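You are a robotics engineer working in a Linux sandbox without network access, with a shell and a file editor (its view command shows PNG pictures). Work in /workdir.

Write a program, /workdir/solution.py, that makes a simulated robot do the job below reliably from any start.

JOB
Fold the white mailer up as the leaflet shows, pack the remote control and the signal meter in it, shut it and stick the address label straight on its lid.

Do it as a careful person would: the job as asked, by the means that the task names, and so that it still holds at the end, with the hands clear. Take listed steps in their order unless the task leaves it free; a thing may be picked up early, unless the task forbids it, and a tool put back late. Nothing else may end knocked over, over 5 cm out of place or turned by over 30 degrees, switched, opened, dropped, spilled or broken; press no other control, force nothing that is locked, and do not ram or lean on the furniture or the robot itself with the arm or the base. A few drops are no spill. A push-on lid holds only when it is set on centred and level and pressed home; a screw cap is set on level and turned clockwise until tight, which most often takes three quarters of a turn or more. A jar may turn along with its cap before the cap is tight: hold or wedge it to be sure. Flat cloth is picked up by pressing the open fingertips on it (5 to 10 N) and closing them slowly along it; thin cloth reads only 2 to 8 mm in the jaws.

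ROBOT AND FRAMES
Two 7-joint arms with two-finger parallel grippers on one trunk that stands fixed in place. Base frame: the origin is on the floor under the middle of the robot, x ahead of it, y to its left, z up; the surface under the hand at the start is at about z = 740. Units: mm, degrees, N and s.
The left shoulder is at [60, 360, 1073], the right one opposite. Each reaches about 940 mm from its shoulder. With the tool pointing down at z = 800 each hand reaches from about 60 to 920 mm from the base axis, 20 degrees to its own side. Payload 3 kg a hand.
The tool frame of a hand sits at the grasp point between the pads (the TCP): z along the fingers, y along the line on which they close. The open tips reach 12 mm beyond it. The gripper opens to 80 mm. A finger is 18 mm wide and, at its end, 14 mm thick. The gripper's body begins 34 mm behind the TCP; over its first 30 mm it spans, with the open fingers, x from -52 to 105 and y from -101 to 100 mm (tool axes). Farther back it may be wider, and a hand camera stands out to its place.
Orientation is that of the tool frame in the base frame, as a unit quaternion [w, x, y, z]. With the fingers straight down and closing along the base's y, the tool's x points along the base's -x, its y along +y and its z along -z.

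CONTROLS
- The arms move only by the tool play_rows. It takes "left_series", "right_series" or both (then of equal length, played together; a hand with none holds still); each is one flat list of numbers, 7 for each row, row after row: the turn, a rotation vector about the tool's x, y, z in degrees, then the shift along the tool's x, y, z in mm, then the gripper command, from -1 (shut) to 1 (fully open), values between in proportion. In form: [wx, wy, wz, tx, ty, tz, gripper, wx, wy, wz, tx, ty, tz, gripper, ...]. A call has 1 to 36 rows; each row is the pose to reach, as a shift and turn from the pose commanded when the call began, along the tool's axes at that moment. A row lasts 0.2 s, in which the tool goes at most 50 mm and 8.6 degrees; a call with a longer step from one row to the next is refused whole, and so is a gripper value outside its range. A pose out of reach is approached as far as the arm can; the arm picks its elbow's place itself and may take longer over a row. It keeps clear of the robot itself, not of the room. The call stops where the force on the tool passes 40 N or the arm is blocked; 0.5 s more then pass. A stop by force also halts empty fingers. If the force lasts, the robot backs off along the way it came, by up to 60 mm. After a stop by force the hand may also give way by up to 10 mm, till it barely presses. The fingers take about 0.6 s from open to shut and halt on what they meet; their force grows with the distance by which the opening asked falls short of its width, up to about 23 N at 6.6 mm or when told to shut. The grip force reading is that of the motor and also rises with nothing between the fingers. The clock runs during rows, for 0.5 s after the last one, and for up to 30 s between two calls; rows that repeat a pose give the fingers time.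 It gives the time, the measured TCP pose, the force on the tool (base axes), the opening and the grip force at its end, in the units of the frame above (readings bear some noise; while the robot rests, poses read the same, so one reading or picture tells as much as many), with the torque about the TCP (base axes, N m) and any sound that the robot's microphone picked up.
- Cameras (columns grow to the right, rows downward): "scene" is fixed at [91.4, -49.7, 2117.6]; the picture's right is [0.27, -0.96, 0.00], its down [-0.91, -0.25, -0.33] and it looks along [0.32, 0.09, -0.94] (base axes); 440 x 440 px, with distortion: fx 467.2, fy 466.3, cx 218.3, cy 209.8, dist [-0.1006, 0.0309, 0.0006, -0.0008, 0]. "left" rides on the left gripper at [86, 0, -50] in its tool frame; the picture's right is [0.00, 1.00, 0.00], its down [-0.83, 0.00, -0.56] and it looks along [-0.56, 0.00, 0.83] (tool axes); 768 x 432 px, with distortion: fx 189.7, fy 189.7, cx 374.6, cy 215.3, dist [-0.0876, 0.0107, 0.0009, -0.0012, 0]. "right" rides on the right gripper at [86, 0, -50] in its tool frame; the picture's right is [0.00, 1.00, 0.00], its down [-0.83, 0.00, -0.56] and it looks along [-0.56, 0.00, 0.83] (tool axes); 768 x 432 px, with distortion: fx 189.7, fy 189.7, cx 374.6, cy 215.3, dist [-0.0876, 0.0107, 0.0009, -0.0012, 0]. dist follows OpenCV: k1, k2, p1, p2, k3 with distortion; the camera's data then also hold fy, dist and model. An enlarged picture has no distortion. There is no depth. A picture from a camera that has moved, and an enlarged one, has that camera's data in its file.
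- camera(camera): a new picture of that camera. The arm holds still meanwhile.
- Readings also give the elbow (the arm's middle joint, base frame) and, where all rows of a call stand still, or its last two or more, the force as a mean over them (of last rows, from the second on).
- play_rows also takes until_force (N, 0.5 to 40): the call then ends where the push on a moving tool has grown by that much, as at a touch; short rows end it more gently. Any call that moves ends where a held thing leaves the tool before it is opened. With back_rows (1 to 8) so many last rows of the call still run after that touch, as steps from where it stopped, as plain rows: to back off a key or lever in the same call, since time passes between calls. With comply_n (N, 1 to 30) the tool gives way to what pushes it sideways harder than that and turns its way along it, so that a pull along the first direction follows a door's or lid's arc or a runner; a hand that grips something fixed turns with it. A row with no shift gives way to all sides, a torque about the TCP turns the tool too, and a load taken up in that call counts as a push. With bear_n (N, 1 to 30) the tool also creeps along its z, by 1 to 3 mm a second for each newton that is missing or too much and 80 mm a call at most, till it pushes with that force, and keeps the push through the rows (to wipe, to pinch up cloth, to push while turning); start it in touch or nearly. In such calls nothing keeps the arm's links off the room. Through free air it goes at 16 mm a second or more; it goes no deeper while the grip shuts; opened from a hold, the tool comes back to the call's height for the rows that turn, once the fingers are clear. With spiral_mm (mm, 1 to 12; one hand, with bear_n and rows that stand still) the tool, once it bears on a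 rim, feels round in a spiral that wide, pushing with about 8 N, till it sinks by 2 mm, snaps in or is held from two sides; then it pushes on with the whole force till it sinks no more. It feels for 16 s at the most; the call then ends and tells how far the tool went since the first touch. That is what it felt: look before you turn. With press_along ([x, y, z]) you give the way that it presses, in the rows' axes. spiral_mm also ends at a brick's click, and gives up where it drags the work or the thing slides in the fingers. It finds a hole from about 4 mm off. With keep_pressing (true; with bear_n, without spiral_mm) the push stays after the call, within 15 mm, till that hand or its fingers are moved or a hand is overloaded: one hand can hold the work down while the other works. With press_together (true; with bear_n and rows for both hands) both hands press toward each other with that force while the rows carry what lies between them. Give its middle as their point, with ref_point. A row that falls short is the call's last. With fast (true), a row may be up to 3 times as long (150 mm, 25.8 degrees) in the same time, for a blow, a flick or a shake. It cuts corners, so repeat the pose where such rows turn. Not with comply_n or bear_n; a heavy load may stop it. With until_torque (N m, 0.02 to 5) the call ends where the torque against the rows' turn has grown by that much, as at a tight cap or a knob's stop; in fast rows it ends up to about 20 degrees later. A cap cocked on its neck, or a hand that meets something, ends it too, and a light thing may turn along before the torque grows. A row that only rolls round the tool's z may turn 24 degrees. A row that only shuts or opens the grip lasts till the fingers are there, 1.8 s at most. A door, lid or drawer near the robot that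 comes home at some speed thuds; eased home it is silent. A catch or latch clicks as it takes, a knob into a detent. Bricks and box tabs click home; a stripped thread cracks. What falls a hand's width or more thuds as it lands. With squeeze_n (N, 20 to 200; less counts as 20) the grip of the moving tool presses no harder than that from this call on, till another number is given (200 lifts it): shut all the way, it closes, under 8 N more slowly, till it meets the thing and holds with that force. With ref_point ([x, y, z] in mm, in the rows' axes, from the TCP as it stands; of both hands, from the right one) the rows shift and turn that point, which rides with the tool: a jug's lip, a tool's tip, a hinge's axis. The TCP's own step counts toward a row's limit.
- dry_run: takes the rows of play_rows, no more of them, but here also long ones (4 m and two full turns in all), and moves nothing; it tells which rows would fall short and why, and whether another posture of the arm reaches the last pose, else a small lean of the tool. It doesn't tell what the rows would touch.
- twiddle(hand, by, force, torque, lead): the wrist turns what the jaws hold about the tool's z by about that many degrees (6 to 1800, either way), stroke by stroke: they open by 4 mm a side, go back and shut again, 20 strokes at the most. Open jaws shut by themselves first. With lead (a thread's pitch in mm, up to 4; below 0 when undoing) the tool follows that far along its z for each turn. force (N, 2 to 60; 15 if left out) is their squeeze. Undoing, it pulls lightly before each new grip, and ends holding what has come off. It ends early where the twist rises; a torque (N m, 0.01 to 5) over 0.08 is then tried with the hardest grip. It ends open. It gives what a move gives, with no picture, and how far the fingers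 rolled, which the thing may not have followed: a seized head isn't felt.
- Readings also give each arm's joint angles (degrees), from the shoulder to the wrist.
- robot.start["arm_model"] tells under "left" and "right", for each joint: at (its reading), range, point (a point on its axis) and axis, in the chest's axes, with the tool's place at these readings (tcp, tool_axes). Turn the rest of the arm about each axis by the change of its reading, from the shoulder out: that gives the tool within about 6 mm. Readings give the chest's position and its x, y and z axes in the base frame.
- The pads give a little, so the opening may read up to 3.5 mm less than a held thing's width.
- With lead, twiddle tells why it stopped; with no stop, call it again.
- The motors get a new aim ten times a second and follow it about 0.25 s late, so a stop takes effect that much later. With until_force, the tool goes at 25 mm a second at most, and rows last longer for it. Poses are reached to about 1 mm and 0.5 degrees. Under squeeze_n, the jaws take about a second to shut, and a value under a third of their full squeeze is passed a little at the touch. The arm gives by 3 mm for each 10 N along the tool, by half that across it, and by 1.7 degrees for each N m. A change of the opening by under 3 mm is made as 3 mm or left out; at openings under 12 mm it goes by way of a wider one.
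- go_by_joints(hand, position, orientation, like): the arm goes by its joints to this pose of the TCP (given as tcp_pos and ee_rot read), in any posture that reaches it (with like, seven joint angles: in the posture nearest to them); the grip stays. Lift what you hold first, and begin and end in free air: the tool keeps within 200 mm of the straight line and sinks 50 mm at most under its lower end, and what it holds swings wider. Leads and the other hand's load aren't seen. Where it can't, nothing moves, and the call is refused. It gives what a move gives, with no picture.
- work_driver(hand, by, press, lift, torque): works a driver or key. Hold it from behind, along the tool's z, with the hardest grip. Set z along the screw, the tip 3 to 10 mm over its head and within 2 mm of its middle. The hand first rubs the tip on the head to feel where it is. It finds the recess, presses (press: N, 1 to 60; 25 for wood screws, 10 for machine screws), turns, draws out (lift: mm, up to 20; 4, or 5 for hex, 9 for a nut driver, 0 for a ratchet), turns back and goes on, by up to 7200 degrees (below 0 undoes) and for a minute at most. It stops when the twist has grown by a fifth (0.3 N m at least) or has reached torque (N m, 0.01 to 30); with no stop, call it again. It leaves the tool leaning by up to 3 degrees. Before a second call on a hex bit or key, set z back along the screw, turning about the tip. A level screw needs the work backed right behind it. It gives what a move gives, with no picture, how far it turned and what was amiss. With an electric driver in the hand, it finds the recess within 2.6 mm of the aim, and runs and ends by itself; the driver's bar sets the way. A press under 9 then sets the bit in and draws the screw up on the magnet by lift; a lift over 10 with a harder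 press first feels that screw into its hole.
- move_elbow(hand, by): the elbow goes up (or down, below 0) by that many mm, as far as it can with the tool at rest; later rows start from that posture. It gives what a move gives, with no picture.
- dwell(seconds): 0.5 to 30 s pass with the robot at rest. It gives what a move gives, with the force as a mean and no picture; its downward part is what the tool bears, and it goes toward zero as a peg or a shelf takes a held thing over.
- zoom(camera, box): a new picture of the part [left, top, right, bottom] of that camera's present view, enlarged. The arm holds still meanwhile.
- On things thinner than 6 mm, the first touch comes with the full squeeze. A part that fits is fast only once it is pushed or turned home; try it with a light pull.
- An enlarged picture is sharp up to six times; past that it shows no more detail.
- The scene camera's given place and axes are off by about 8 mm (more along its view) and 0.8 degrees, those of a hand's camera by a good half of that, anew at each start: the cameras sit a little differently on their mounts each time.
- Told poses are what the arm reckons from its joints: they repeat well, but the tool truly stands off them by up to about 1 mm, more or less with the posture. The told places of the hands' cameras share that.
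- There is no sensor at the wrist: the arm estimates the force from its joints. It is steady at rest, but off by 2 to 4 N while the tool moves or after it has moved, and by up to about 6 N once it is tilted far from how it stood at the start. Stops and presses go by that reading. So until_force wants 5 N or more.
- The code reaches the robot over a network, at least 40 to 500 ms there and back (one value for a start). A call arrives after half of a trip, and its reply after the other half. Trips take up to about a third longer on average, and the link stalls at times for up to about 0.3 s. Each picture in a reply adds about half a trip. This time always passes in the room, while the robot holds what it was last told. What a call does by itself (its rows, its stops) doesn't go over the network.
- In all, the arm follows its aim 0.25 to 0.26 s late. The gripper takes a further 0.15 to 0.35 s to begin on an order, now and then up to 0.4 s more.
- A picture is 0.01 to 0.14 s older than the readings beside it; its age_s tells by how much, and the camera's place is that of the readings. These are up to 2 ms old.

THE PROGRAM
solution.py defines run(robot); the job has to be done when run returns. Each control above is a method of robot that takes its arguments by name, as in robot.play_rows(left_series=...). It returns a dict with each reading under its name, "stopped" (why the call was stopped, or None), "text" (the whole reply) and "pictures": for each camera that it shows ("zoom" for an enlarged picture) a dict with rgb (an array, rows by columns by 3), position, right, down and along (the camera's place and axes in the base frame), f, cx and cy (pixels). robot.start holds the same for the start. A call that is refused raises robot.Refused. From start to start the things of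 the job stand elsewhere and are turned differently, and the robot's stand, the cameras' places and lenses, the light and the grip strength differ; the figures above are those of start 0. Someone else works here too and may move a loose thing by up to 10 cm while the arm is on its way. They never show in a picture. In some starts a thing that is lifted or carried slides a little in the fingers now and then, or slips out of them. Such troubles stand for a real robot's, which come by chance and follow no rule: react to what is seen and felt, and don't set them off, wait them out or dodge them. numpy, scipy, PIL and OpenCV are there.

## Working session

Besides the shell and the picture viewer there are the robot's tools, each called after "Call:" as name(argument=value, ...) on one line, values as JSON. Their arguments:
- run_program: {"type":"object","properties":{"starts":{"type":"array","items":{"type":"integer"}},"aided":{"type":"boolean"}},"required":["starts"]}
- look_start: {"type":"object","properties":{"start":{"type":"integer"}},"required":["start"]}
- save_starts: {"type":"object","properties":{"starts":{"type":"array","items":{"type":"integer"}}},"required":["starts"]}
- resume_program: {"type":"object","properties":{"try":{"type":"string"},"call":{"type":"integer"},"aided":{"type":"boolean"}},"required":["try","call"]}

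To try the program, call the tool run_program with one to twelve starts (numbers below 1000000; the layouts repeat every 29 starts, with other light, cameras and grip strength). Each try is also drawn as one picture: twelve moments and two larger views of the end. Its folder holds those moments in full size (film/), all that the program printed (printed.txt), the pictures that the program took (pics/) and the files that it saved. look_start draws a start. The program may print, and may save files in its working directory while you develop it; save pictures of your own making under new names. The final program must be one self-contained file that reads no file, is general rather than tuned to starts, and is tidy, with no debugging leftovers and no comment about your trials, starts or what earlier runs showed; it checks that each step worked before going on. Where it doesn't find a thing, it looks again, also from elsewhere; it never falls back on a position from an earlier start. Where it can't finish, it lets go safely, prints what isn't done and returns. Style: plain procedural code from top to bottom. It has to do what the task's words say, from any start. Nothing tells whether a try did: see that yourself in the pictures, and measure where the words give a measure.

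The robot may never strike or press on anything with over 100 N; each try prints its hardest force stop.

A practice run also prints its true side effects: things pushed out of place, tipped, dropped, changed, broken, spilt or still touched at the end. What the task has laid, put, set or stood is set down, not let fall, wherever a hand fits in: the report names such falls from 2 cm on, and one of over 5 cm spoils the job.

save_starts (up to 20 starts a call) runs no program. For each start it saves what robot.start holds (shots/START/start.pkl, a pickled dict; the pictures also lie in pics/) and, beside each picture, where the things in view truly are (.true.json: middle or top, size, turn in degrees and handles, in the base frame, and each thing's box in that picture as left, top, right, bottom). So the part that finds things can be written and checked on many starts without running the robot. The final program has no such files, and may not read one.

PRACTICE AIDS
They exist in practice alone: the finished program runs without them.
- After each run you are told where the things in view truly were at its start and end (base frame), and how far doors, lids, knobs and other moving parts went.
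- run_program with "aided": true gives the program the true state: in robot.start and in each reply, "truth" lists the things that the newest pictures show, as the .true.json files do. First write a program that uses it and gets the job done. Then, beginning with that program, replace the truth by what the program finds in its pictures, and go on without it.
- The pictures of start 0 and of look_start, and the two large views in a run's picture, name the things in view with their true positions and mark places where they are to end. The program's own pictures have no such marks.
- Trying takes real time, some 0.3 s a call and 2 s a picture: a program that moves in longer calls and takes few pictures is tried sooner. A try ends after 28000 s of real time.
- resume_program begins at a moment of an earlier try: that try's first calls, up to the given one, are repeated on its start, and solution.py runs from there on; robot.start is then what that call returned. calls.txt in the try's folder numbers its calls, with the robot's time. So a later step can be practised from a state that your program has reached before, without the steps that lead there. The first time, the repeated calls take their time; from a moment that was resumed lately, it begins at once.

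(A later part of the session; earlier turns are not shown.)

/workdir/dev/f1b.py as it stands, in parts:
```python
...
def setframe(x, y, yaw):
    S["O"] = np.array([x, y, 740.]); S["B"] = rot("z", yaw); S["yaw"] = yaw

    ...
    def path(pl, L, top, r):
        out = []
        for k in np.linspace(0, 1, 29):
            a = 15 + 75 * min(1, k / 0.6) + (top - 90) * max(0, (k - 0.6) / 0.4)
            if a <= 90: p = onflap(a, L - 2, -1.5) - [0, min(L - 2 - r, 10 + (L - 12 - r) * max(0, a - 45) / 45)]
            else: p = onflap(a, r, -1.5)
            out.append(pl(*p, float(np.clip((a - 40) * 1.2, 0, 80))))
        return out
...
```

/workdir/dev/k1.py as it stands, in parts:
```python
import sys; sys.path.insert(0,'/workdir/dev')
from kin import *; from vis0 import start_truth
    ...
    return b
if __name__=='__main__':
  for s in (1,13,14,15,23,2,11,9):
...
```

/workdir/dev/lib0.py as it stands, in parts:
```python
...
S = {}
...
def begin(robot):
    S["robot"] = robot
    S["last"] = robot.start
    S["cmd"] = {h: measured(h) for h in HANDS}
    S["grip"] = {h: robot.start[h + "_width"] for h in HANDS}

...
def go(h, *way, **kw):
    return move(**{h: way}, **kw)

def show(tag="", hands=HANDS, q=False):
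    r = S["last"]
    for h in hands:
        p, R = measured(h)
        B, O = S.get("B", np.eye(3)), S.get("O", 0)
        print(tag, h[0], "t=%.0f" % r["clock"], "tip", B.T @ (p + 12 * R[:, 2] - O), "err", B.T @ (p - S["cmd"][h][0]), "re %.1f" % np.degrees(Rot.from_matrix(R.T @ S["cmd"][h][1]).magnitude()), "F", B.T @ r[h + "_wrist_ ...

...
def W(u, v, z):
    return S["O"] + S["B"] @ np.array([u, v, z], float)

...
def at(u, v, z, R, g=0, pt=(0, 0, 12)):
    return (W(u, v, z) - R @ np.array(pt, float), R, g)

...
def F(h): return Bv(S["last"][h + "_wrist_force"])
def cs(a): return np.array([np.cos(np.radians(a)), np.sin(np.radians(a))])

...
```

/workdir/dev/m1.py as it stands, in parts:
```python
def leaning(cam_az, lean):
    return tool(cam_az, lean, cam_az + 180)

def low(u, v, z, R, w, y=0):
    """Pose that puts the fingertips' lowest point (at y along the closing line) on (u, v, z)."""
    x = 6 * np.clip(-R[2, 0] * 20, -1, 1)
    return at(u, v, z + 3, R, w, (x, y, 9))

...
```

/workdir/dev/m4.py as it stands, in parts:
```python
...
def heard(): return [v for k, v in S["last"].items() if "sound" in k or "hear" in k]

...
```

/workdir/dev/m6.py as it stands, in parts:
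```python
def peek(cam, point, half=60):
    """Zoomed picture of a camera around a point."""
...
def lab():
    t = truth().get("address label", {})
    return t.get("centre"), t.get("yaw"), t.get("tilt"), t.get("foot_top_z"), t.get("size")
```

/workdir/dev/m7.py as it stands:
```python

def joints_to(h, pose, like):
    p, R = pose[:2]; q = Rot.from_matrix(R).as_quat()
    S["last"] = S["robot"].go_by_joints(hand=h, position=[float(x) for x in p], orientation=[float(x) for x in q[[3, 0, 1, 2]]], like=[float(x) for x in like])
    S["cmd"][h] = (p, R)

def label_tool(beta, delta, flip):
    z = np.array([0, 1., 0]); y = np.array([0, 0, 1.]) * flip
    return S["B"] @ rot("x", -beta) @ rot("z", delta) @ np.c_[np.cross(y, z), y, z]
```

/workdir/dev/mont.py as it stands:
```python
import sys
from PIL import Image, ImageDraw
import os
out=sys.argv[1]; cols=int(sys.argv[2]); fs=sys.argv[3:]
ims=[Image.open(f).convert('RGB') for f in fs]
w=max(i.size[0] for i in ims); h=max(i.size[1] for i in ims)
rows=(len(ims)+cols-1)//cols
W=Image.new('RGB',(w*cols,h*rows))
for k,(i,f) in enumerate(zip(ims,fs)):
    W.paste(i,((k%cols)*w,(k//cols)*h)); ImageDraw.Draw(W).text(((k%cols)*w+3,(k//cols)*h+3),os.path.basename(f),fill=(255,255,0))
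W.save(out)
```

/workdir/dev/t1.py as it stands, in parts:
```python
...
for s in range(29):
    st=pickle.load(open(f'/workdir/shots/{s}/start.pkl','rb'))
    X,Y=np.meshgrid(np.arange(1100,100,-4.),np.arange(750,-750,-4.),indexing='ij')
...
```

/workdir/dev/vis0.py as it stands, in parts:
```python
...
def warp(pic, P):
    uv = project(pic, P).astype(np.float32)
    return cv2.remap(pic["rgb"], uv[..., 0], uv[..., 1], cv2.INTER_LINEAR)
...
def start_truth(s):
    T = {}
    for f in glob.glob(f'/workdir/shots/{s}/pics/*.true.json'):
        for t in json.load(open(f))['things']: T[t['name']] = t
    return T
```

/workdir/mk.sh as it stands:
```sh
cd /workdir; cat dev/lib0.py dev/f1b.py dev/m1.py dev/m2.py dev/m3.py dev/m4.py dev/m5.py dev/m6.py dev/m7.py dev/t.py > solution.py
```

View /workdir/pics/m.png

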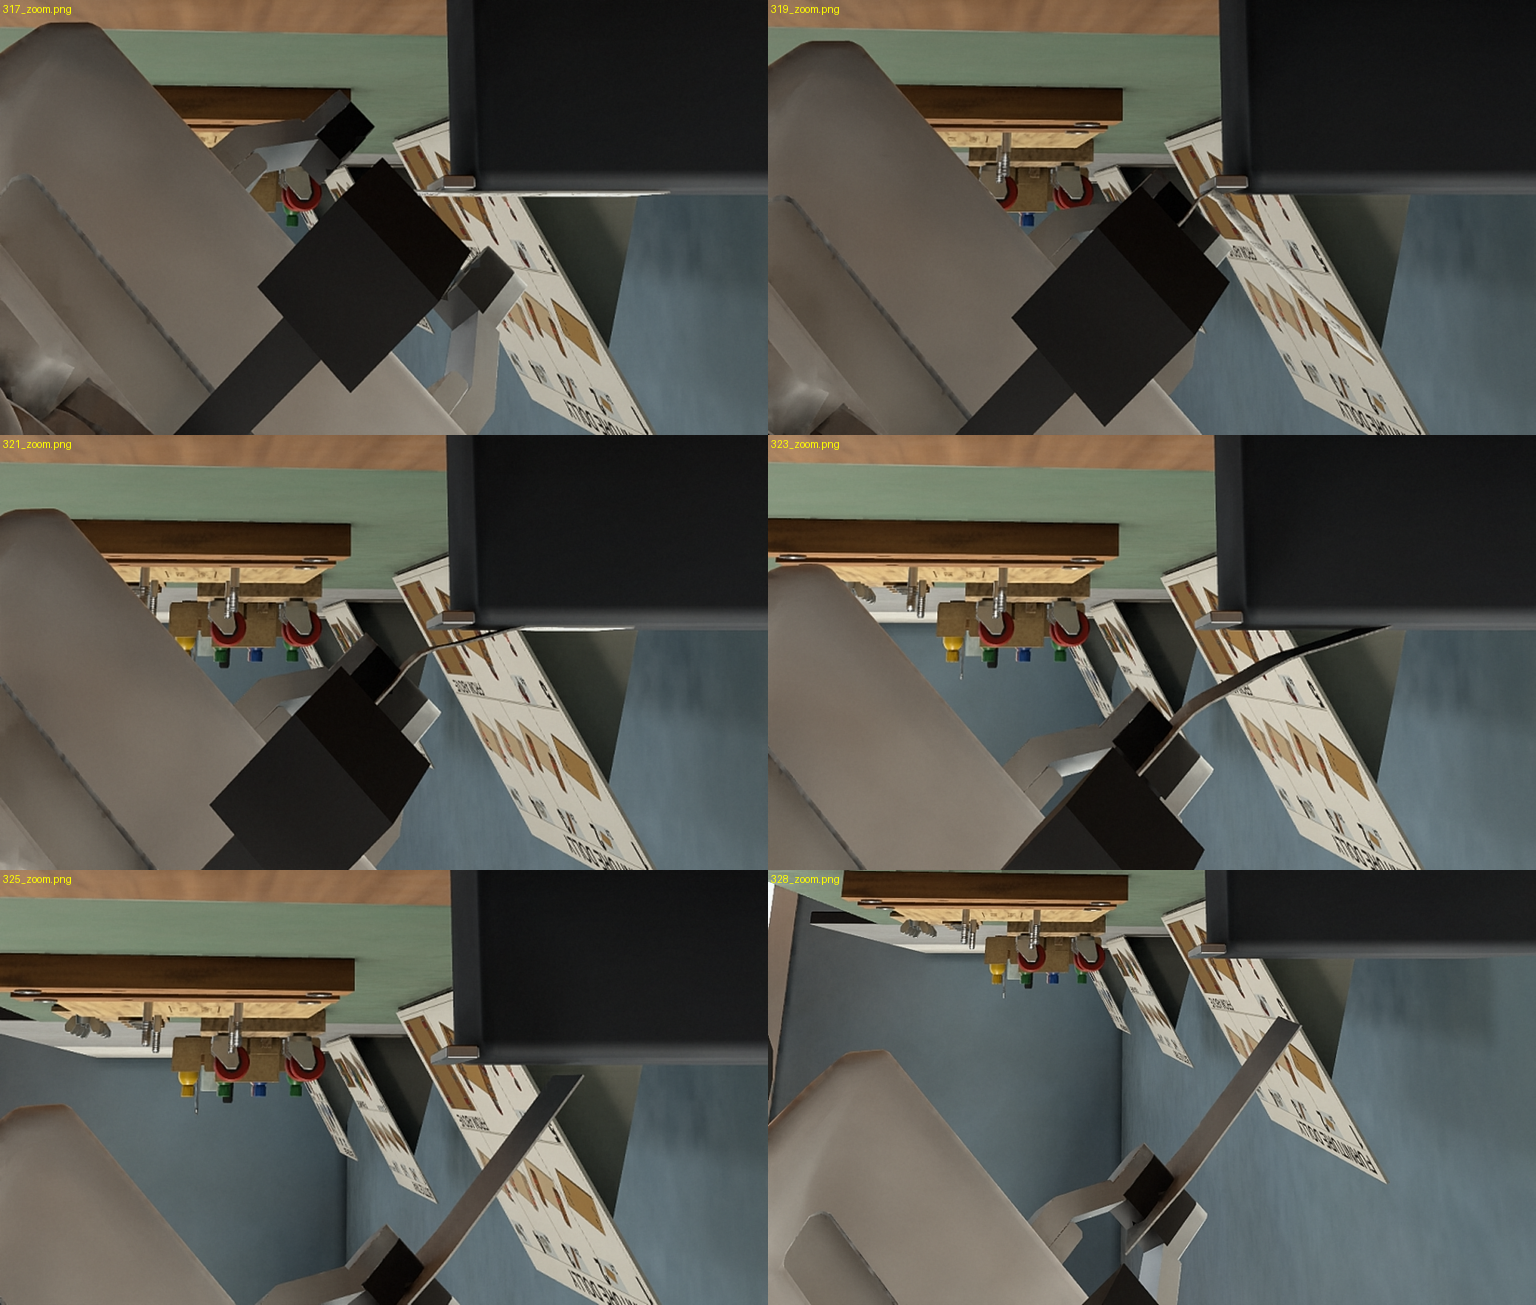

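```bash
cd /workdir; tail -3 runs/072_start1/calls.txt | cut -c1-150; cat > dev/t.py <<'E'

def run(robot):
    begin(robot); S["grip"]["left"] = 80; S["grip"]["right"] = 0
    h = "right"
    setframe(413, -50, -86); be, de = 45, -30; R = label_tool(be, de, 1)
    def st(tag): print(tag, *lab()[:4], F(h), S["last"][h + "_width"], *heard()); peek("left", W(22, 0, 70), 60)
    go("left", at(-200, 0, 150, leaning(180, 35), 80)); go("left", at(-200, 0, 50, leaning(180, 35), 80))
    go(h, at(22, 0, 150, R, 0)); show(q=True, hands=[h])
    R = label_tool(38, de, 1)
    arc = lambda a, w=0: at(22, 42 - 64.5 * cs(a)[0], 60 + 64.5 * cs(a)[1], R, w)
    go(h, arc(48), arc(42), mm=6); st("touch")
    go(h, *[arc(a) for a in range(40, 19, -2)], mm=4); st("lay")
    go(h, at(22, -21, 72, R, 0), mm=3); st("low")
    go(h, at(22, -20, 73, R, 4), at(22, -19, 74.5, R, 8), at(22, -18, 76, R, 12), at(22, -18, 76, R, 12)); st("open")
    go(h, at(22, -30, 76, R, 12), mm=3); st("back")
    go(h, at(22, -60, 76, R, 12), mm=3); st("back")
    S["last"] = robot.dwell(seconds=2); print(*lab())
E
sh mk.sh
```

```text
271 607.2 s play_rows
272 609.9 s dwell
273 610.0 s zoom
```

Call:
resume_program(try="072_start1", call=273, aided=true)

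```text
start 1: the program ran to its end; ended at 633 s after 16 calls; force stops 0; side effects: post label is still touched; mailer lid is still touched; picture: runs/073_start1/film.png
truly, at the start (base frame, mm): white mailer middle [376.0, -50.0, 741.0], turned -88.0 degrees; remote control middle [443.0, 286.0, 748.0], turned -112.0 degrees; white mailer inside top [380.0, -50.0, 743.0], turned -88.0 degrees; signal meter middle [667.0, 296.0, 748.0], turned -174.0 degrees; address label middle [560.0, -399.0, 815.0], turned -82.0 degrees; label feeder middle [601.0, -393.0, 777.0], turned -82.0 degrees; white mailer right lid wing middle [540.0, -151.0, 741.0], turned to 0.0 degrees (shut 90.0, open 0.0); white mailer right back ear middle [459.0, -162.0, 741.0], turned to 0.0 degrees (shut 90.0, open 0.0); leaflet middle [790.0, -65.0, 873.0], turned -85.0 degrees; white mailer right inner wall middle [381.0, -240.0, 741.0], turned to -0.0 degrees (shut 90.0, open 0.0); white mailer right wall top middle [380.0, -208.0, 741.0], turned to -0.0 degrees (shut 90.0, open 0.0); white mailer left lid wing middle [534.0, 61.0, 741.0], turned to 0.0 degrees (shut 90.0, open 0.0); white mailer right outer wall middle [380.0, -175.0, 741.0], turned to -0.0 degrees (shut 90.0, open 0.0); white mailer tuck flap middle [612.0, -43.0, 741.0], turned to -0.0 degrees (shut 90.0, open 0.0); white mailer lid middle [537.0, -45.0, 741.0], turned to -0.0 degrees (shut 90.0, open 0.0); white mailer left back ear middle [453.0, 67.0, 741.0], turned to 0.0 degrees (shut 90.0, open 0.0)
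truly, at the end (base frame, mm): white mailer middle [379.0, -55.0, 741.0], turned -91.0 degrees; address label middle [377.0, -72.0, 815.0], turned -81.0 degrees; white mailer lid middle [380.0, -55.0, 798.0], turned to 91.5 degrees (shut 90.0, open 0.0); white mailer tuck flap middle [330.0, -55.0, 770.0], turned to 88.1 degrees (shut 90.0, open 0.0); white mailer front wall middle [327.0, -55.0, 771.0], turned to 89.2 degrees (shut 90.0, open 0.0); white mailer back wall middle [430.0, -56.0, 771.0], turned to 91.2 degrees (shut 90.0, open 0.0); white mailer right outer wall middle [378.0, -151.0, 771.0], turned to 89.5 degrees (shut 90.0, open 0.0); white mailer left wall top middle [380.0, 38.0, 800.0], turned to 90.8 degrees (shut 90.0, open 0.0); white mailer left lid wing middle [381.0, 30.0, 777.0], turned to 89.0 degrees (shut 90.0, open 0.0); white mailer left outer wall middle [380.0, 41.0, 771.0], turned to 89.5 degrees (shut 90.0, open 0.0); white mailer left inner wall middle [380.0, 34.0, 772.0], turned to 88.5 degrees (shut 90.0, open 0.0); label feeder middle [601.0, -393.0, 777.0], turned -82.0 degrees; leaflet middle [790.0, -65.0, 873.0], turned -85.0 degrees
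truly, parts that move: white mailer right lid wing turns from 90 (shut) to 0 (open) degrees: 0 at the start, 0 to 89 on the way, 89 at the end; white mailer right back ear turns from 90 (shut) to 0 (open) degrees: 0 at the start, 0 to 0 on the way, 0 at the end; white mailer right inner wall turns from 90 (shut) to 0 (open) degrees: -0 at the start, -0 to 89.4 on the way, 89.4 at the end; white mailer right wall top turns from 90 (shut) to 0 (open) degrees: -0 at the start, -0 to 89.9 on the way, 89.9 at the end; white mailer left lid wing turns from 90 (shut) to 0 (open) degrees: 0 at the start, 0 to 89 on the way, 89 at the end; white mailer right outer wall turns from 90 (shut) to 0 (open) degrees: -0 at the start, -0 to 89.5 on the way, 89.5 at the end; white mailer tuck flap turns from 90 (shut) to 0 (open) degrees: -0 at the start, -0 to 88.2 on the way, 88.1 at the end; white mailer lid turns from 90 (shut) to 0 (open) degrees: -0 at the start, -0 to 91.5 on the way, 91.5 at the end
 r t=616 tip [ 22.3  -0.  151. ] err [ 0.3 -0.   1.1] re 0.4 F [-1.5 -1.8  1.5] w 0.4 [  22   10   34  142  -72   62 -151]
touch [427.0, -72.0, 828.0] -86.0 39 [802.0, 855.0] [-1.5 -2.5  2.6] 0.4
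lay [419.0, -71.0, 818.0] -86.0 20 [802.0, 834.0] [-1.7 -0.7  2.2] 0.4
low [418.0, -71.0, 813.0] -86.0 9 [802.0, 824.0] [-2.3 -1.   4.2] 0.4
open [418.0, -69.0, 815.0] -81.0 16 [802.0, 829.0] [-2.9 -2.4  2.9] 11.4
back [407.0, -70.0, 815.0] -81.0 16 [802.0, 829.0] [-3.2 -0.5  2.4] 11.3
back [376.0, -72.0, 815.0] -81.0 16 [801.0, 829.0] [-1.4 -0.4  2.6] 11.5
[377.0, -72.0, 815.0] -81.0 16 [801.0, 829.0] [60.0, 84.0, 0.0]
```

```bash
cd /workdir; python3 dev/mont.py pics/m.png 2 runs/073_start1/pics/*zoom.png
```

```text
(no output)
```

View /workdir/pics/m.png

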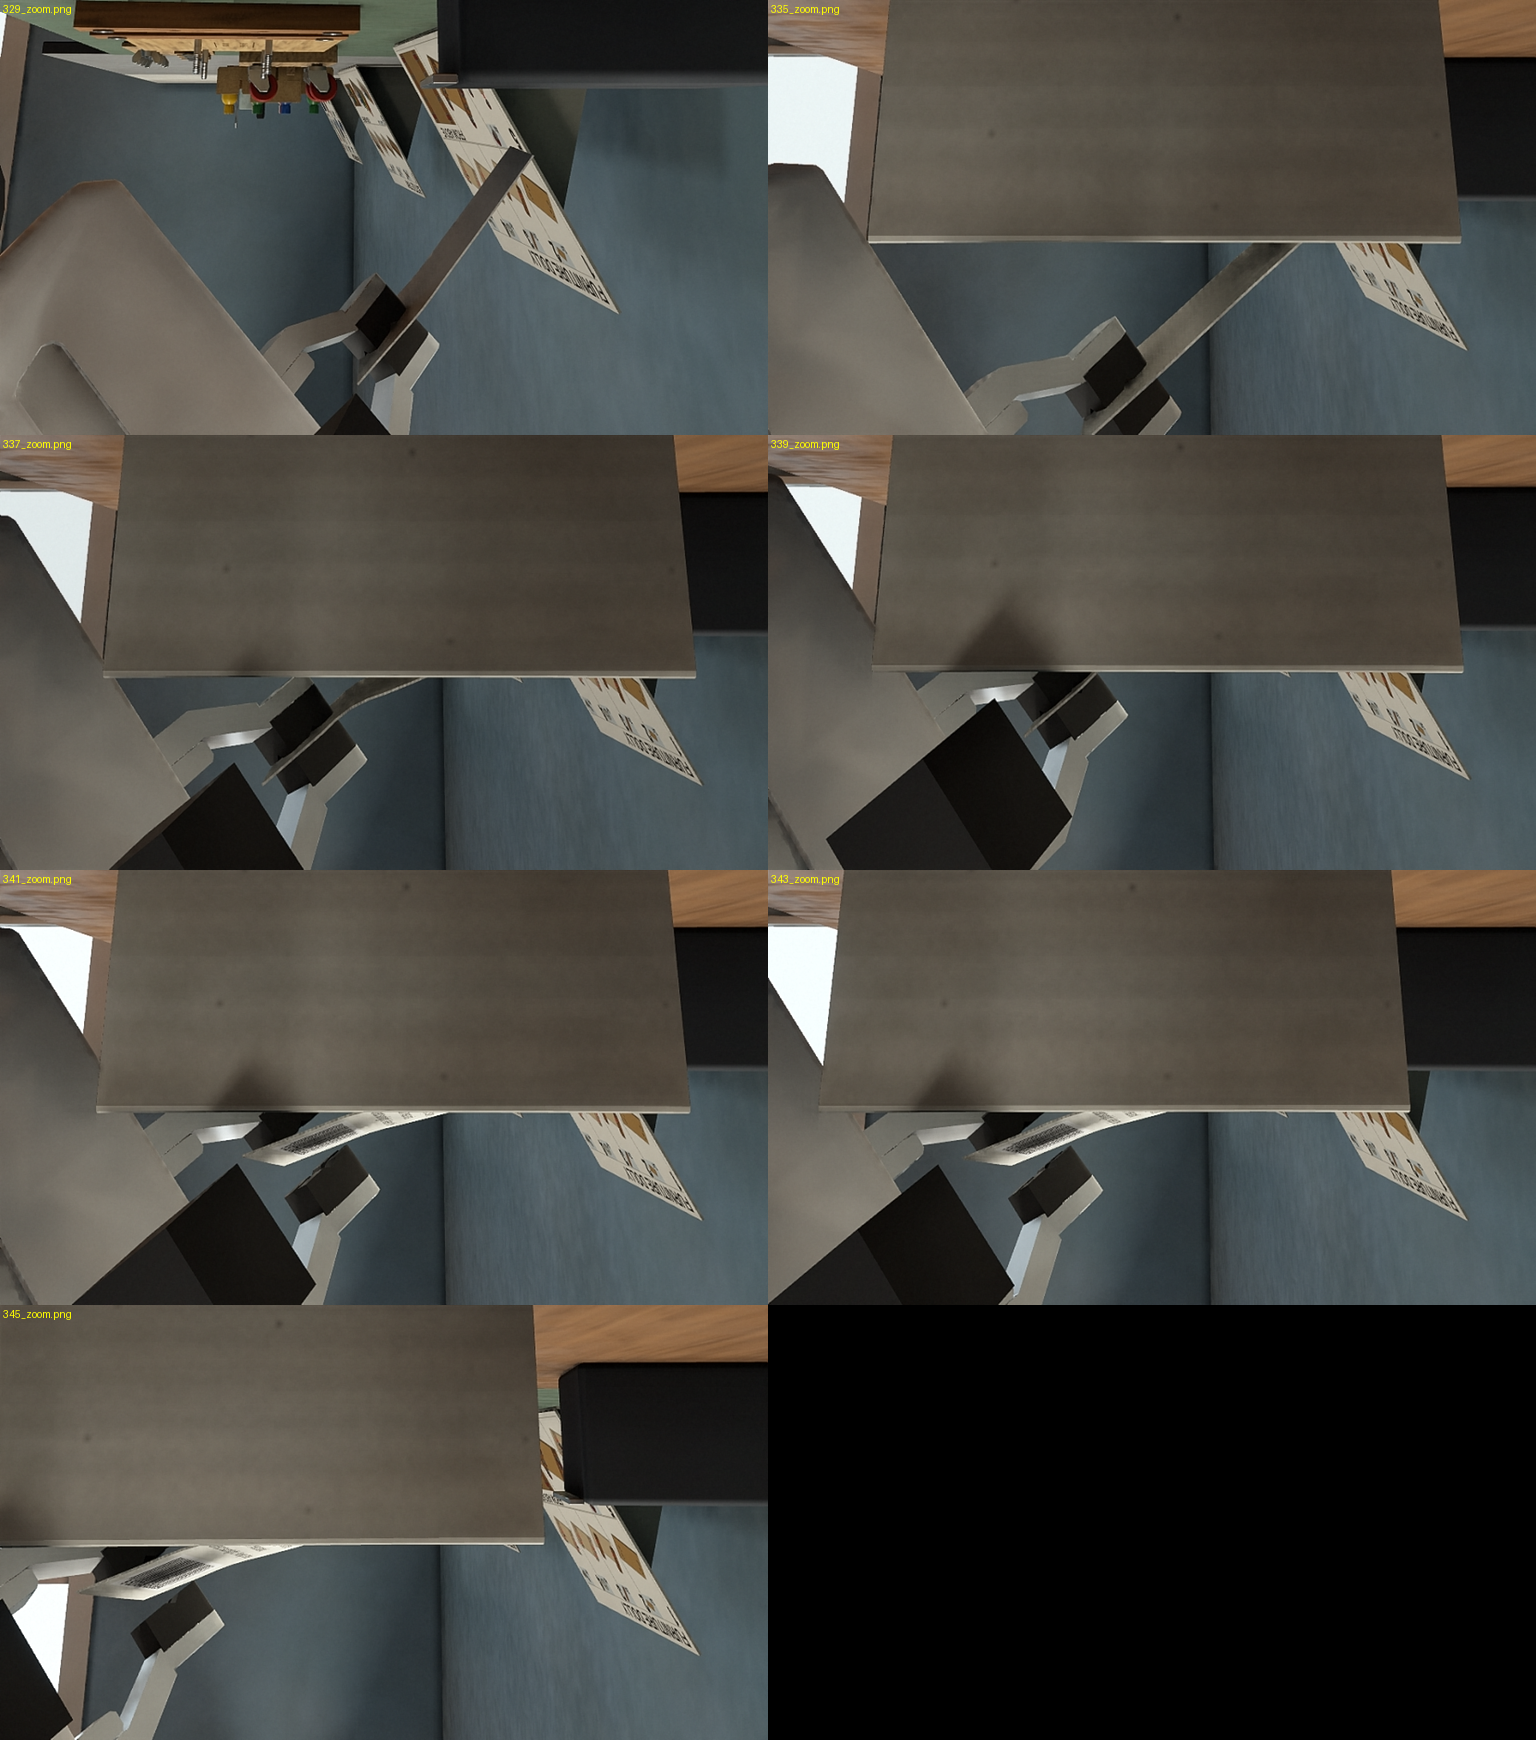

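```bash
cd /workdir; cat > dev/t.py <<'E'

def run(robot):
    begin(robot); S["grip"]["left"] = 80; S["grip"]["right"] = 0
    h = "right"
    setframe(413, -50, -86); be, de = 45, -30; R = label_tool(be, de, 1)
    def st(tag): print(tag, *lab()[:4], F(h), F("left"), S["last"][h + "_width"], *heard()); peek("left", W(22, -20, 70), 50)
    RF = leaning(90, 35)
    go("left", at(-200, 0, 150, leaning(180, 35), 80)); go("left", at(-170, 100, 150, leaning(135, 35), 20), low(22, 70, 120, RF, 20))
    go(h, at(22, 0, 150, R, 0))
    R = label_tool(38, de, 1)
    arc = lambda a, w=0: at(22, 37 - 64.5 * cs(a)[0], 61 + 64.5 * cs(a)[1], R, w)
    go(h, arc(48), arc(42), mm=6)
    go(h, *[arc(a) for a in range(40, 19, -2)], mm=4)
    go(h, at(22, -26, 73, R, 0), mm=3); st("low")
    go("left", low(22, 28, 75, RF, 20), mm=10); go("left", low(22, 28, 57, RF, 20), mm=3); st("press")
    go(h, at(22, -25, 74, R, 4), at(22, -24, 75.5, R, 8), at(22, -23, 77, R, 12), at(22, -23, 77, R, 12)); st("open")
    for v in (-27, -31, -36, -45, -70):
        go(h, at(22, v, 77, R, 12), mm=2); st(v)
    S["last"] = robot.dwell(seconds=2); print(*lab())
E
sh mk.sh
```

```text
(no output)
```

Call:
resume_program(try="072_start1", call=273, aided=true)

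```text
start 1: the program ran to its end; ended at 643 s after 23 calls; force stops 0; side effects: post label is still touched; picture: runs/074_start1/film.png
truly, at the start (base frame, mm): white mailer middle [376.0, -50.0, 741.0], turned -88.0 degrees; remote control middle [443.0, 286.0, 748.0], turned -112.0 degrees; white mailer inside top [380.0, -50.0, 743.0], turned -88.0 degrees; signal meter middle [667.0, 296.0, 748.0], turned -174.0 degrees; address label middle [560.0, -399.0, 815.0], turned -82.0 degrees; label feeder middle [601.0, -393.0, 777.0], turned -82.0 degrees; white mailer right lid wing middle [540.0, -151.0, 741.0], turned to 0.0 degrees (shut 90.0, open 0.0); white mailer right back ear middle [459.0, -162.0, 741.0], turned to 0.0 degrees (shut 90.0, open 0.0); leaflet middle [790.0, -65.0, 873.0], turned -85.0 degrees; white mailer right inner wall middle [381.0, -240.0, 741.0], turned to -0.0 degrees (shut 90.0, open 0.0); white mailer right wall top middle [380.0, -208.0, 741.0], turned to -0.0 degrees (shut 90.0, open 0.0); white mailer left lid wing middle [534.0, 61.0, 741.0], turned to 0.0 degrees (shut 90.0, open 0.0); white mailer right outer wall middle [380.0, -175.0, 741.0], turned to -0.0 degrees (shut 90.0, open 0.0); white mailer tuck flap middle [612.0, -43.0, 741.0], turned to -0.0 degrees (shut 90.0, open 0.0); white mailer lid middle [537.0, -45.0, 741.0], turned to -0.0 degrees (shut 90.0, open 0.0); white mailer left back ear middle [453.0, 67.0, 741.0], turned to 0.0 degrees (shut 90.0, open 0.0)
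truly, at the end (base frame, mm): address label middle [409.0, -72.0, 801.0], turned -85.0 degrees; white mailer lid middle [413.0, -50.0, 798.0], turned to 91.5 degrees (shut 90.0, open 0.0); white mailer back wall middle [463.0, -47.0, 771.0], turned to 91.2 degrees (shut 90.0, open 0.0); white mailer front wall middle [360.0, -54.0, 771.0], turned to 89.3 degrees (shut 90.0, open 0.0); white mailer tuck flap middle [363.0, -53.0, 770.0], turned to 88.0 degrees (shut 90.0, open 0.0); white mailer right wall top middle [419.0, -143.0, 801.0], turned to 89.9 degrees (shut 90.0, open 0.0); white mailer right inner wall middle [418.0, -139.0, 772.0], turned to 89.4 degrees (shut 90.0, open 0.0); white mailer right outer wall middle [419.0, -146.0, 771.0], turned to 89.5 degrees (shut 90.0, open 0.0); white mailer left wall top middle [406.0, 42.0, 800.0], turned to 90.8 degrees (shut 90.0, open 0.0); white mailer left inner wall middle [406.0, 39.0, 772.0], turned to 88.5 degrees (shut 90.0, open 0.0); leaflet middle [790.0, -65.0, 873.0], turned -85.0 degrees; label feeder middle [601.0, -393.0, 777.0], turned -82.0 degrees
truly, parts that move: white mailer right lid wing turns from 90 (shut) to 0 (open) degrees: 0 at the start, 0 to 89 on the way, 89 at the end; white mailer right back ear turns from 90 (shut) to 0 (open) degrees: 0 at the start, 0 to 0 on the way, 0 at the end; white mailer right inner wall turns from 90 (shut) to 0 (open) degrees: -0 at the start, -0 to 89.4 on the way, 89.4 at the end; white mailer right wall top turns from 90 (shut) to 0 (open) degrees: -0 at the start, -0 to 89.9 on the way, 89.9 at the end; white mailer left lid wing turns from 90 (shut) to 0 (open) degrees: 0 at the start, 0 to 0 on the way, 0 at the end; white mailer right outer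 wall turns from 90 (shut) to 0 (open) degrees: -0 at the start, -0 to 89.5 on the way, 89.5 at the end; white mailer tuck flap turns from 90 (shut) to 0 (open) degrees: -0 at the start, -0 to 88 on the way, 88 at the end; white mailer lid turns from 90 (shut) to 0 (open) degrees: -0 at the start, -0 to 91.5 on the way, 91.5 at the end
low [412.0, -72.0, 814.0] -85.0 12 [801.0, 826.0] [-1.7 -1.9  2.8] [ 2.1 -0.2  0.9] 0.4
press [412.0, -72.0, 813.0] -85.0 16 [800.0, 826.0] [-2.3 -1.   2.7] [-1.7 -2.8 16.6] 0.4
open [411.0, -72.0, 812.0] -85.0 19 [800.0, 825.0] [-2.  -2.5  0.6] [-1.4 -2.7 16.3] 12.4
-27 [411.0, -72.0, 811.0] -85.0 18 [800.0, 823.0] [-1.5 -2.2  0.4] [-1.3 -2.7 16.3] 12.4
-31 [410.0, -72.0, 810.0] -85.0 15 [800.0, 820.0] [-2.  -0.7  1.2] [-1.2 -2.6 16.2] 12.4
-36 [410.0, -72.0, 809.0] -85.0 13 [800.0, 818.0] [-2.1 -0.5  1.5] [-1.3 -2.8 16.6] 12.4
-45 [409.0, -72.0, 807.0] -85.0 9 [800.0, 813.0] [-2.5  3.9  2.6] [-1.1 -2.6 16.3] 12.1
-70 [409.0, -72.0, 801.0] -85.0 3 [800.0, 803.0] [-1.4 -0.4  1.3] [-1.2 -2.4 16.2] 12.4
[409.0, -72.0, 801.0] -85.0 3 [800.0, 803.0] [60.0, 84.0, 0.0]
```

```bash
cd /workdir; cd runs/074_start1/pics; ls; cd ../../..; python3 dev/mont.py pics/m.png 2 $(ls runs/074_start1/pics/*zoom.png | sed -n '3p;4p;8p;9p')
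```

```text
330_zoom.json
330_zoom.png
337_zoom.json
337_zoom.png
340_zoom.json
340_zoom.png
342_zoom.json
342_zoom.png
344_zoom.json
344_zoom.png
346_zoom.json
346_zoom.png
348_zoom.json
348_zoom.png
350_zoom.json
350_zoom.png
352_zoom.json
352_zoom.png
```

View /workdir/pics/m.png

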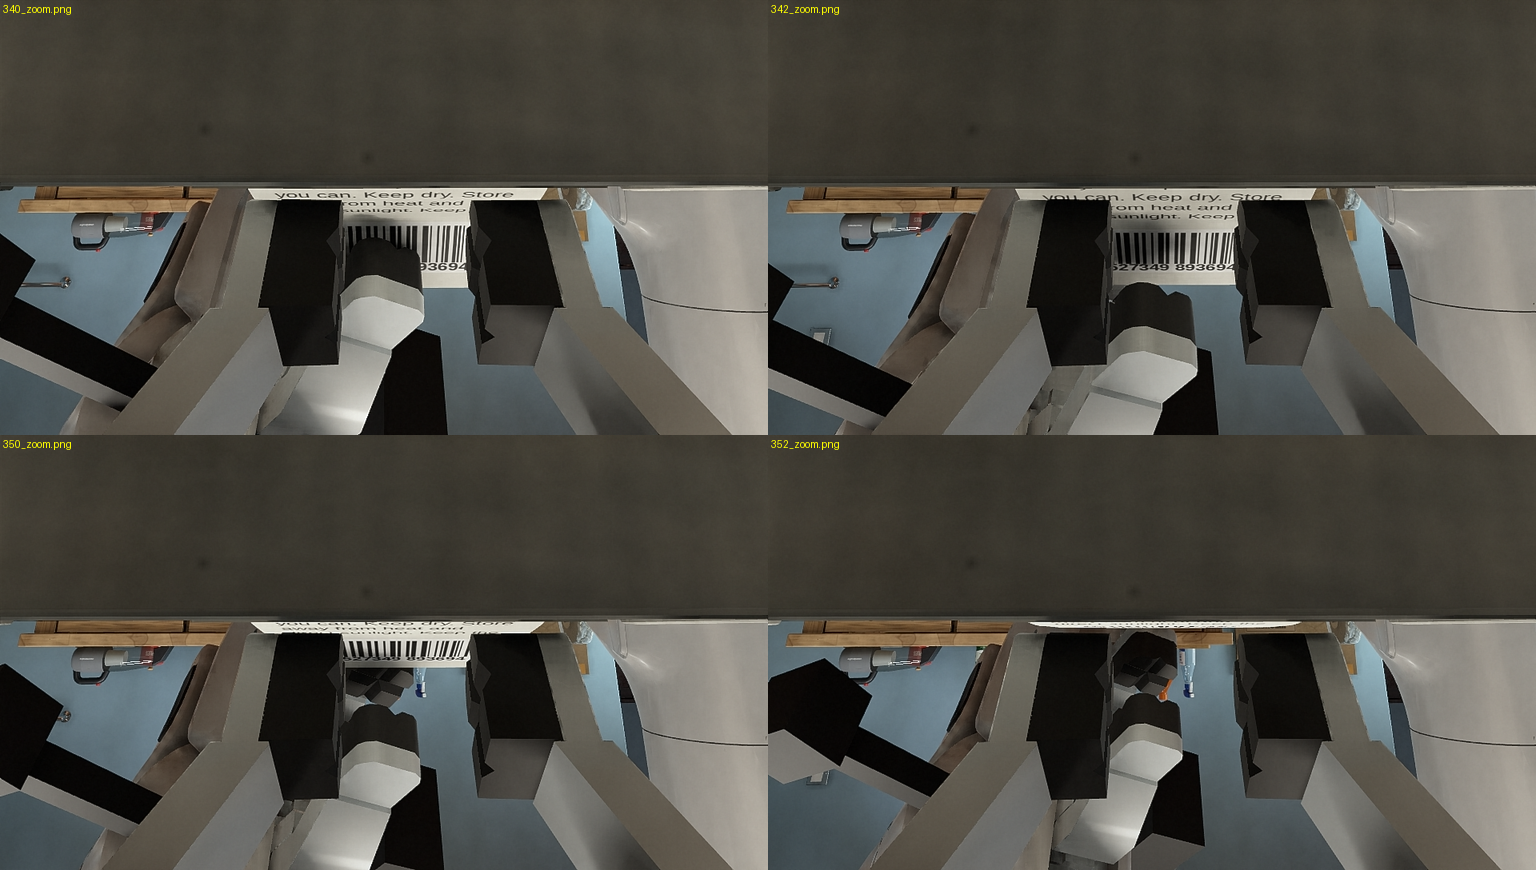

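Call:
save_starts(starts=[29,30,31,32,33,34,35,36,37,38,39,40,41,42,43,44,45,46,47,48])

```text
shots/29: start.pkl, pics/000_scene.true.json, pics/000_right.true.json, pics/000_left.true.json
shots/30: start.pkl, pics/000_scene.true.json, pics/000_right.true.json, pics/000_left.true.json
shots/31: start.pkl, pics/000_scene.true.json, pics/000_right.true.json, pics/000_left.true.json
shots/32: start.pkl, pics/000_scene.true.json, pics/000_right.true.json, pics/000_left.true.json
shots/33: start.pkl, pics/000_scene.true.json, pics/000_right.true.json, pics/000_left.true.json
shots/34: start.pkl, pics/000_scene.true.json, pics/000_right.true.json, pics/000_left.true.json
shots/35: start.pkl, pics/000_scene.true.json, pics/000_right.true.json, pics/000_left.true.json
shots/36: start.pkl, pics/000_scene.true.json, pics/000_right.true.json, pics/000_left.true.json
shots/37: start.pkl, pics/000_scene.true.json, pics/000_right.true.json, pics/000_left.true.json
shots/38: start.pkl, pics/000_scene.true.json, pics/000_right.true.json, pics/000_left.true.json
shots/39: start.pkl, pics/000_scene.true.json, pics/000_right.true.json, pics/000_left.true.json
shots/40: start.pkl, pics/000_scene.true.json, pics/000_right.true.json, pics/000_left.true.json
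shots/41: start.pkl, pics/000_scene.true.json, pics/000_right.true.json, pics/000_left.true.json
shots/42: start.pkl, pics/000_scene.true.json, pics/000_right.true.json, pics/000_left.true.json
shots/43: start.pkl, pics/000_scene.true.json, pics/000_right.true.json, pics/000_left.true.json
shots/44: start.pkl, pics/000_scene.true.json, pics/000_right.true.json, pics/000_left.true.json
shots/45: start.pkl, pics/000_scene.true.json, pics/000_right.true.json, pics/000_left.true.json
shots/46: start.pkl, pics/000_scene.true.json, pics/000_right.true.json, pics/000_left.true.json
shots/47: start.pkl, pics/000_scene.true.json, pics/000_right.true.json, pics/000_left.true.json
shots/48: start.pkl, pics/000_scene.true.json, pics/000_right.true.json, pics/000_left.true.json
```

```bash
cd /workdir; cat > dev/ortho.py <<'E'
import sys; sys.path.insert(0,'/workdir/dev')
from vis0 import *
def ortho(pic,res=5,z=740):
    X,Y=np.meshgrid(np.arange(1050,50,-res),np.arange(800,-700,-res),indexing='ij')
    return warp(pic,np.stack([X,Y,np.full(X.shape,z)],-1))
if __name__=='__main__':
    ims=[]
    for s in map(int,sys.argv[2:]):
        st=pickle.load(open(f'/workdir/shots/{s}/start.pkl','rb'))
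        im=ortho(st['pictures']['scene'])[...,::-1].copy()
        cv2.putText(im,str(s),(3,14),0,0.55,(0,255,255),2); 
        for x in range(200,1001,200): cv2.line(im,(0,(1050-x)//5),(6,(1050-x)//5),(0,0,255))
        cv2.line(im,(160,194),(160,200),(0,0,255)); ims.append(im)
    while len(ims)%5: ims.append(ims[0]*0)
    cv2.imwrite(sys.argv[1],np.vstack([np.hstack(ims[i:i+5]) for i in range(0,len(ims),5)]))
E
python3 dev/ortho.py pics/m.png $(seq 0 28)
```

```text
(no output)
```

View /workdir/pics/m.png

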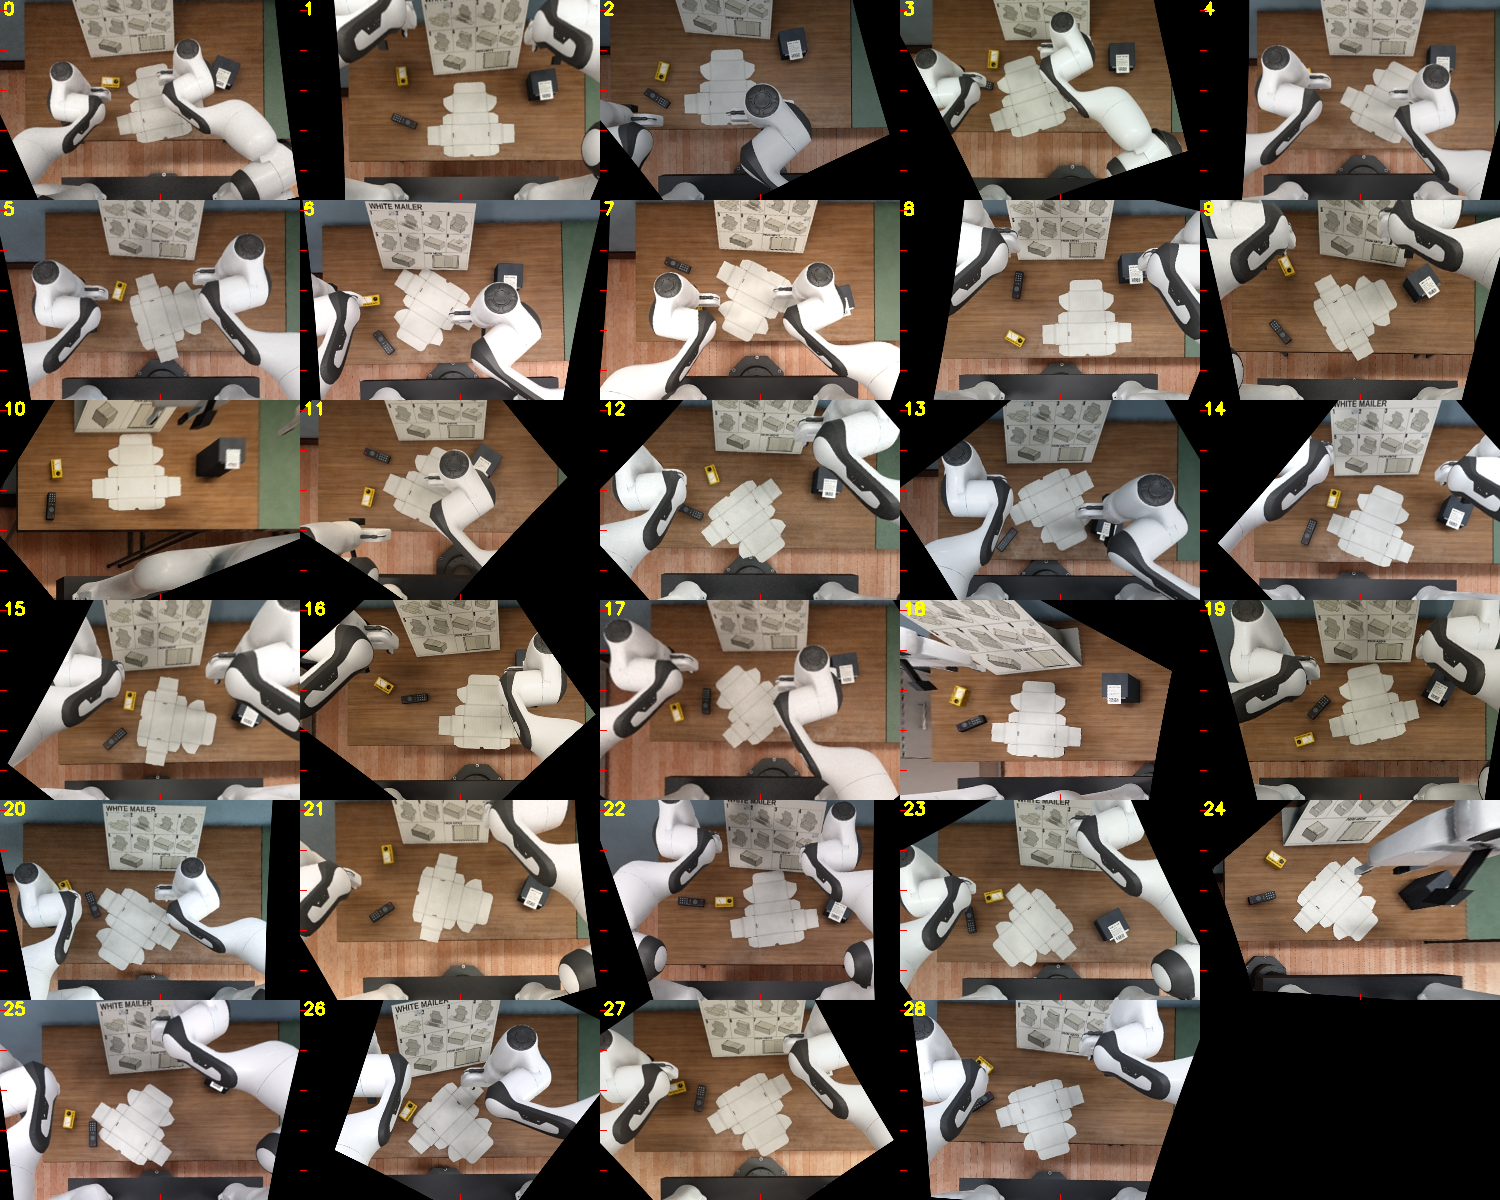

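```bash
cd /workdir; python3 - <<'E'
import sys; sys.path.insert(0,'/workdir/dev')
from vis0 import *
for s in range(0,10):
  for k in (s,s+29):
    T=start_truth(k); l=T.get('address label'); m=T['white mailer']; r=T.get('remote control')
    st=pickle.load(open(f'shots/{k}/start.pkl','rb'))
    print(k, l and (l['centre'],l['yaw']), m['centre'], m['yaw'], r and (r['centre'],r['size']), st['left_tcp_pos'], st['right_tcp_pos'],np.round(st['pictures']['left']['f']))
E
python3 dev/ortho.py pics/m.png $(seq 29 43)
```

```text
0 ([621.0, -303.0, 815.0], -112.0) [458.0, -12.0, 741.0] -79.0 ([485.0, 488.0, 748.0], [132.0, 40.0, 16.0]) [461.7, 276.3, 992.7] [516.3, -112.9, 1010.8] 190.0
29 ([621.0, -303.0, 815.0], -112.0) [458.0, -12.0, 741.0] -79.0 ([485.0, 487.0, 748.0], [132.0, 40.0, 16.0]) [500.9, 337.8, 1067.4] [657.1, -118.7, 1039.7] 190.0
1 ([560.0, -399.0, 815.0], -82.0) [376.0, -50.0, 741.0] -88.0 ([443.0, 286.0, 748.0], [132.0, 40.0, 16.0]) [629.5, 238.2, 1068.1] [612.0, -323.1, 1019.8] 190.0
30 ([560.0, -399.0, 815.0], -82.0) [376.0, -50.0, 741.0] -88.0 ([443.0, 286.0, 748.0], [132.0, 40.0, 16.0]) [620.6, 281.4, 1070.2] [489.7, -177.2, 1041.1] 190.0
2 ([754.0, -183.0, 815.0], -80.0) [526.0, 139.0, 741.0] -89.0 ([548.0, 489.0, 748.0], [132.0, 40.0, 16.0]) [402.7, 409.7, 1015.4] [409.2, -33.6, 1079.6] 190.0
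31 ([754.0, -183.0, 815.0], -80.0) [526.0, 139.0, 741.0] -89.0 ([548.0, 489.0, 748.0], [132.0, 40.0, 16.0]) [423.3, 374.1, 1009.7] [480.5, -65.4, 995.1] 190.0
3 ([709.0, -274.0, 815.0], -88.0) [506.0, 157.0, 741.0] -72.0 ([635.0, 424.0, 748.0], [132.0, 40.0, 16.0]) [558.0, 391.7, 984.9] [650.2, -32.0, 1026.2] 190.0
32 ([709.0, -274.0, 815.0], -88.0) [506.0, 157.0, 741.0] -72.0 ([634.0, 424.0, 748.0], [132.0, 40.0, 16.0]) [537.3, 426.9, 995.4] [482.5, -50.2, 1011.9] 190.0
4 ([686.0, -390.0, 815.0], -91.0) [472.0, -112.0, 741.0] -117.0 ([515.0, 335.0, 748.0], [132.0, 40.0, 16.0]) [540.4, 198.5, 1006.6] [494.1, -210.9, 996.0] 190.0
33 ([686.0, -390.0, 815.0], -91.0) [472.0, -112.0, 741.0] -117.0 ([515.0, 335.0, 748.0], [132.0, 40.0, 16.0]) [543.4, 235.4, 1060.9] [601.6, -347.4, 1010.8] 190.0
5 ([641.0, -383.0, 815.0], -99.0) [464.0, 17.0, 741.0] -164.0 ([457.0, 347.0, 748.0], [132.0, 40.0, 16.0]) [509.5, 287.9, 978.2] [547.4, -217.7, 1032.9] 190.0
34 ([641.0, -383.0, 815.0], -99.0) [464.0, 17.0, 741.0] -164.0 ([457.0, 347.0, 748.0], [132.0, 40.0, 16.0]) [502.6, 315.0, 1055.0] [579.0, -146.0, 1008.5] 190.0
6 ([608.0, -239.0, 815.0], -93.0) [563.0, 106.0, 741.0] 57.0 ([354.0, 369.0, 748.0], [132.0, 40.0, 16.0]) [477.0, 449.6, 1034.7] [408.3, -42.9, 1076.7] 190.0
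35 ([608.0, -239.0, 815.0], -93.0) [563.0, 106.0, 741.0] 57.0 ([354.0, 369.0, 748.0], [132.0, 40.0, 16.0]) [513.6, 363.2, 984.7] [674.2, -49.3, 1046.1] 190.0
7 ([501.0, -385.0, 815.0], -76.0) [606.0, 4.0, 741.0] 62.0 ([725.0, 408.0, 748.0], [132.0, 40.0, 16.0]) [489.0, 256.9, 1002.3] [519.6, -137.6, 987.6] 190.0
36 ([501.0, -385.0, 815.0], -76.0) [606.0, 4.0, 741.0] 62.0 ([725.0, 408.0, 748.0], [132.0, 40.0, 16.0]) [458.2, 309.6, 1085.2] [637.1, -204.2, 1021.1] 190.0
8 ([622.0, -359.0, 815.0], -86.0) [366.0, -142.0, 741.0] -89.0 ([603.0, 197.0, 748.0], [132.0, 40.0, 16.0]) [589.2, 206.1, 1055.5] [529.8, -368.2, 1055.2] 190.0
37 ([622.0, -359.0, 815.0], -86.0) [366.0, -142.0, 741.0] -89.0 ([603.0, 197.0, 748.0], [132.0, 40.0, 16.0]) [610.8, 215.6, 1001.4] [536.1, -357.3, 1023.0] 190.0
9 ([585.0, -319.0, 815.0], -55.0) [466.0, 72.0, 741.0] -150.0 ([390.0, 382.0, 748.0], [132.0, 40.0, 16.0]) [578.3, 327.1, 1045.1] [631.4, -138.9, 1034.0] 190.0
38 ([585.0, -319.0, 815.0], -55.0) [466.0, 72.0, 741.0] -150.0 ([390.0, 382.0, 748.0], [132.0, 40.0, 16.0]) [462.5, 340.5, 1069.9] [405.1, -63.0, 1064.2] 190.0
```

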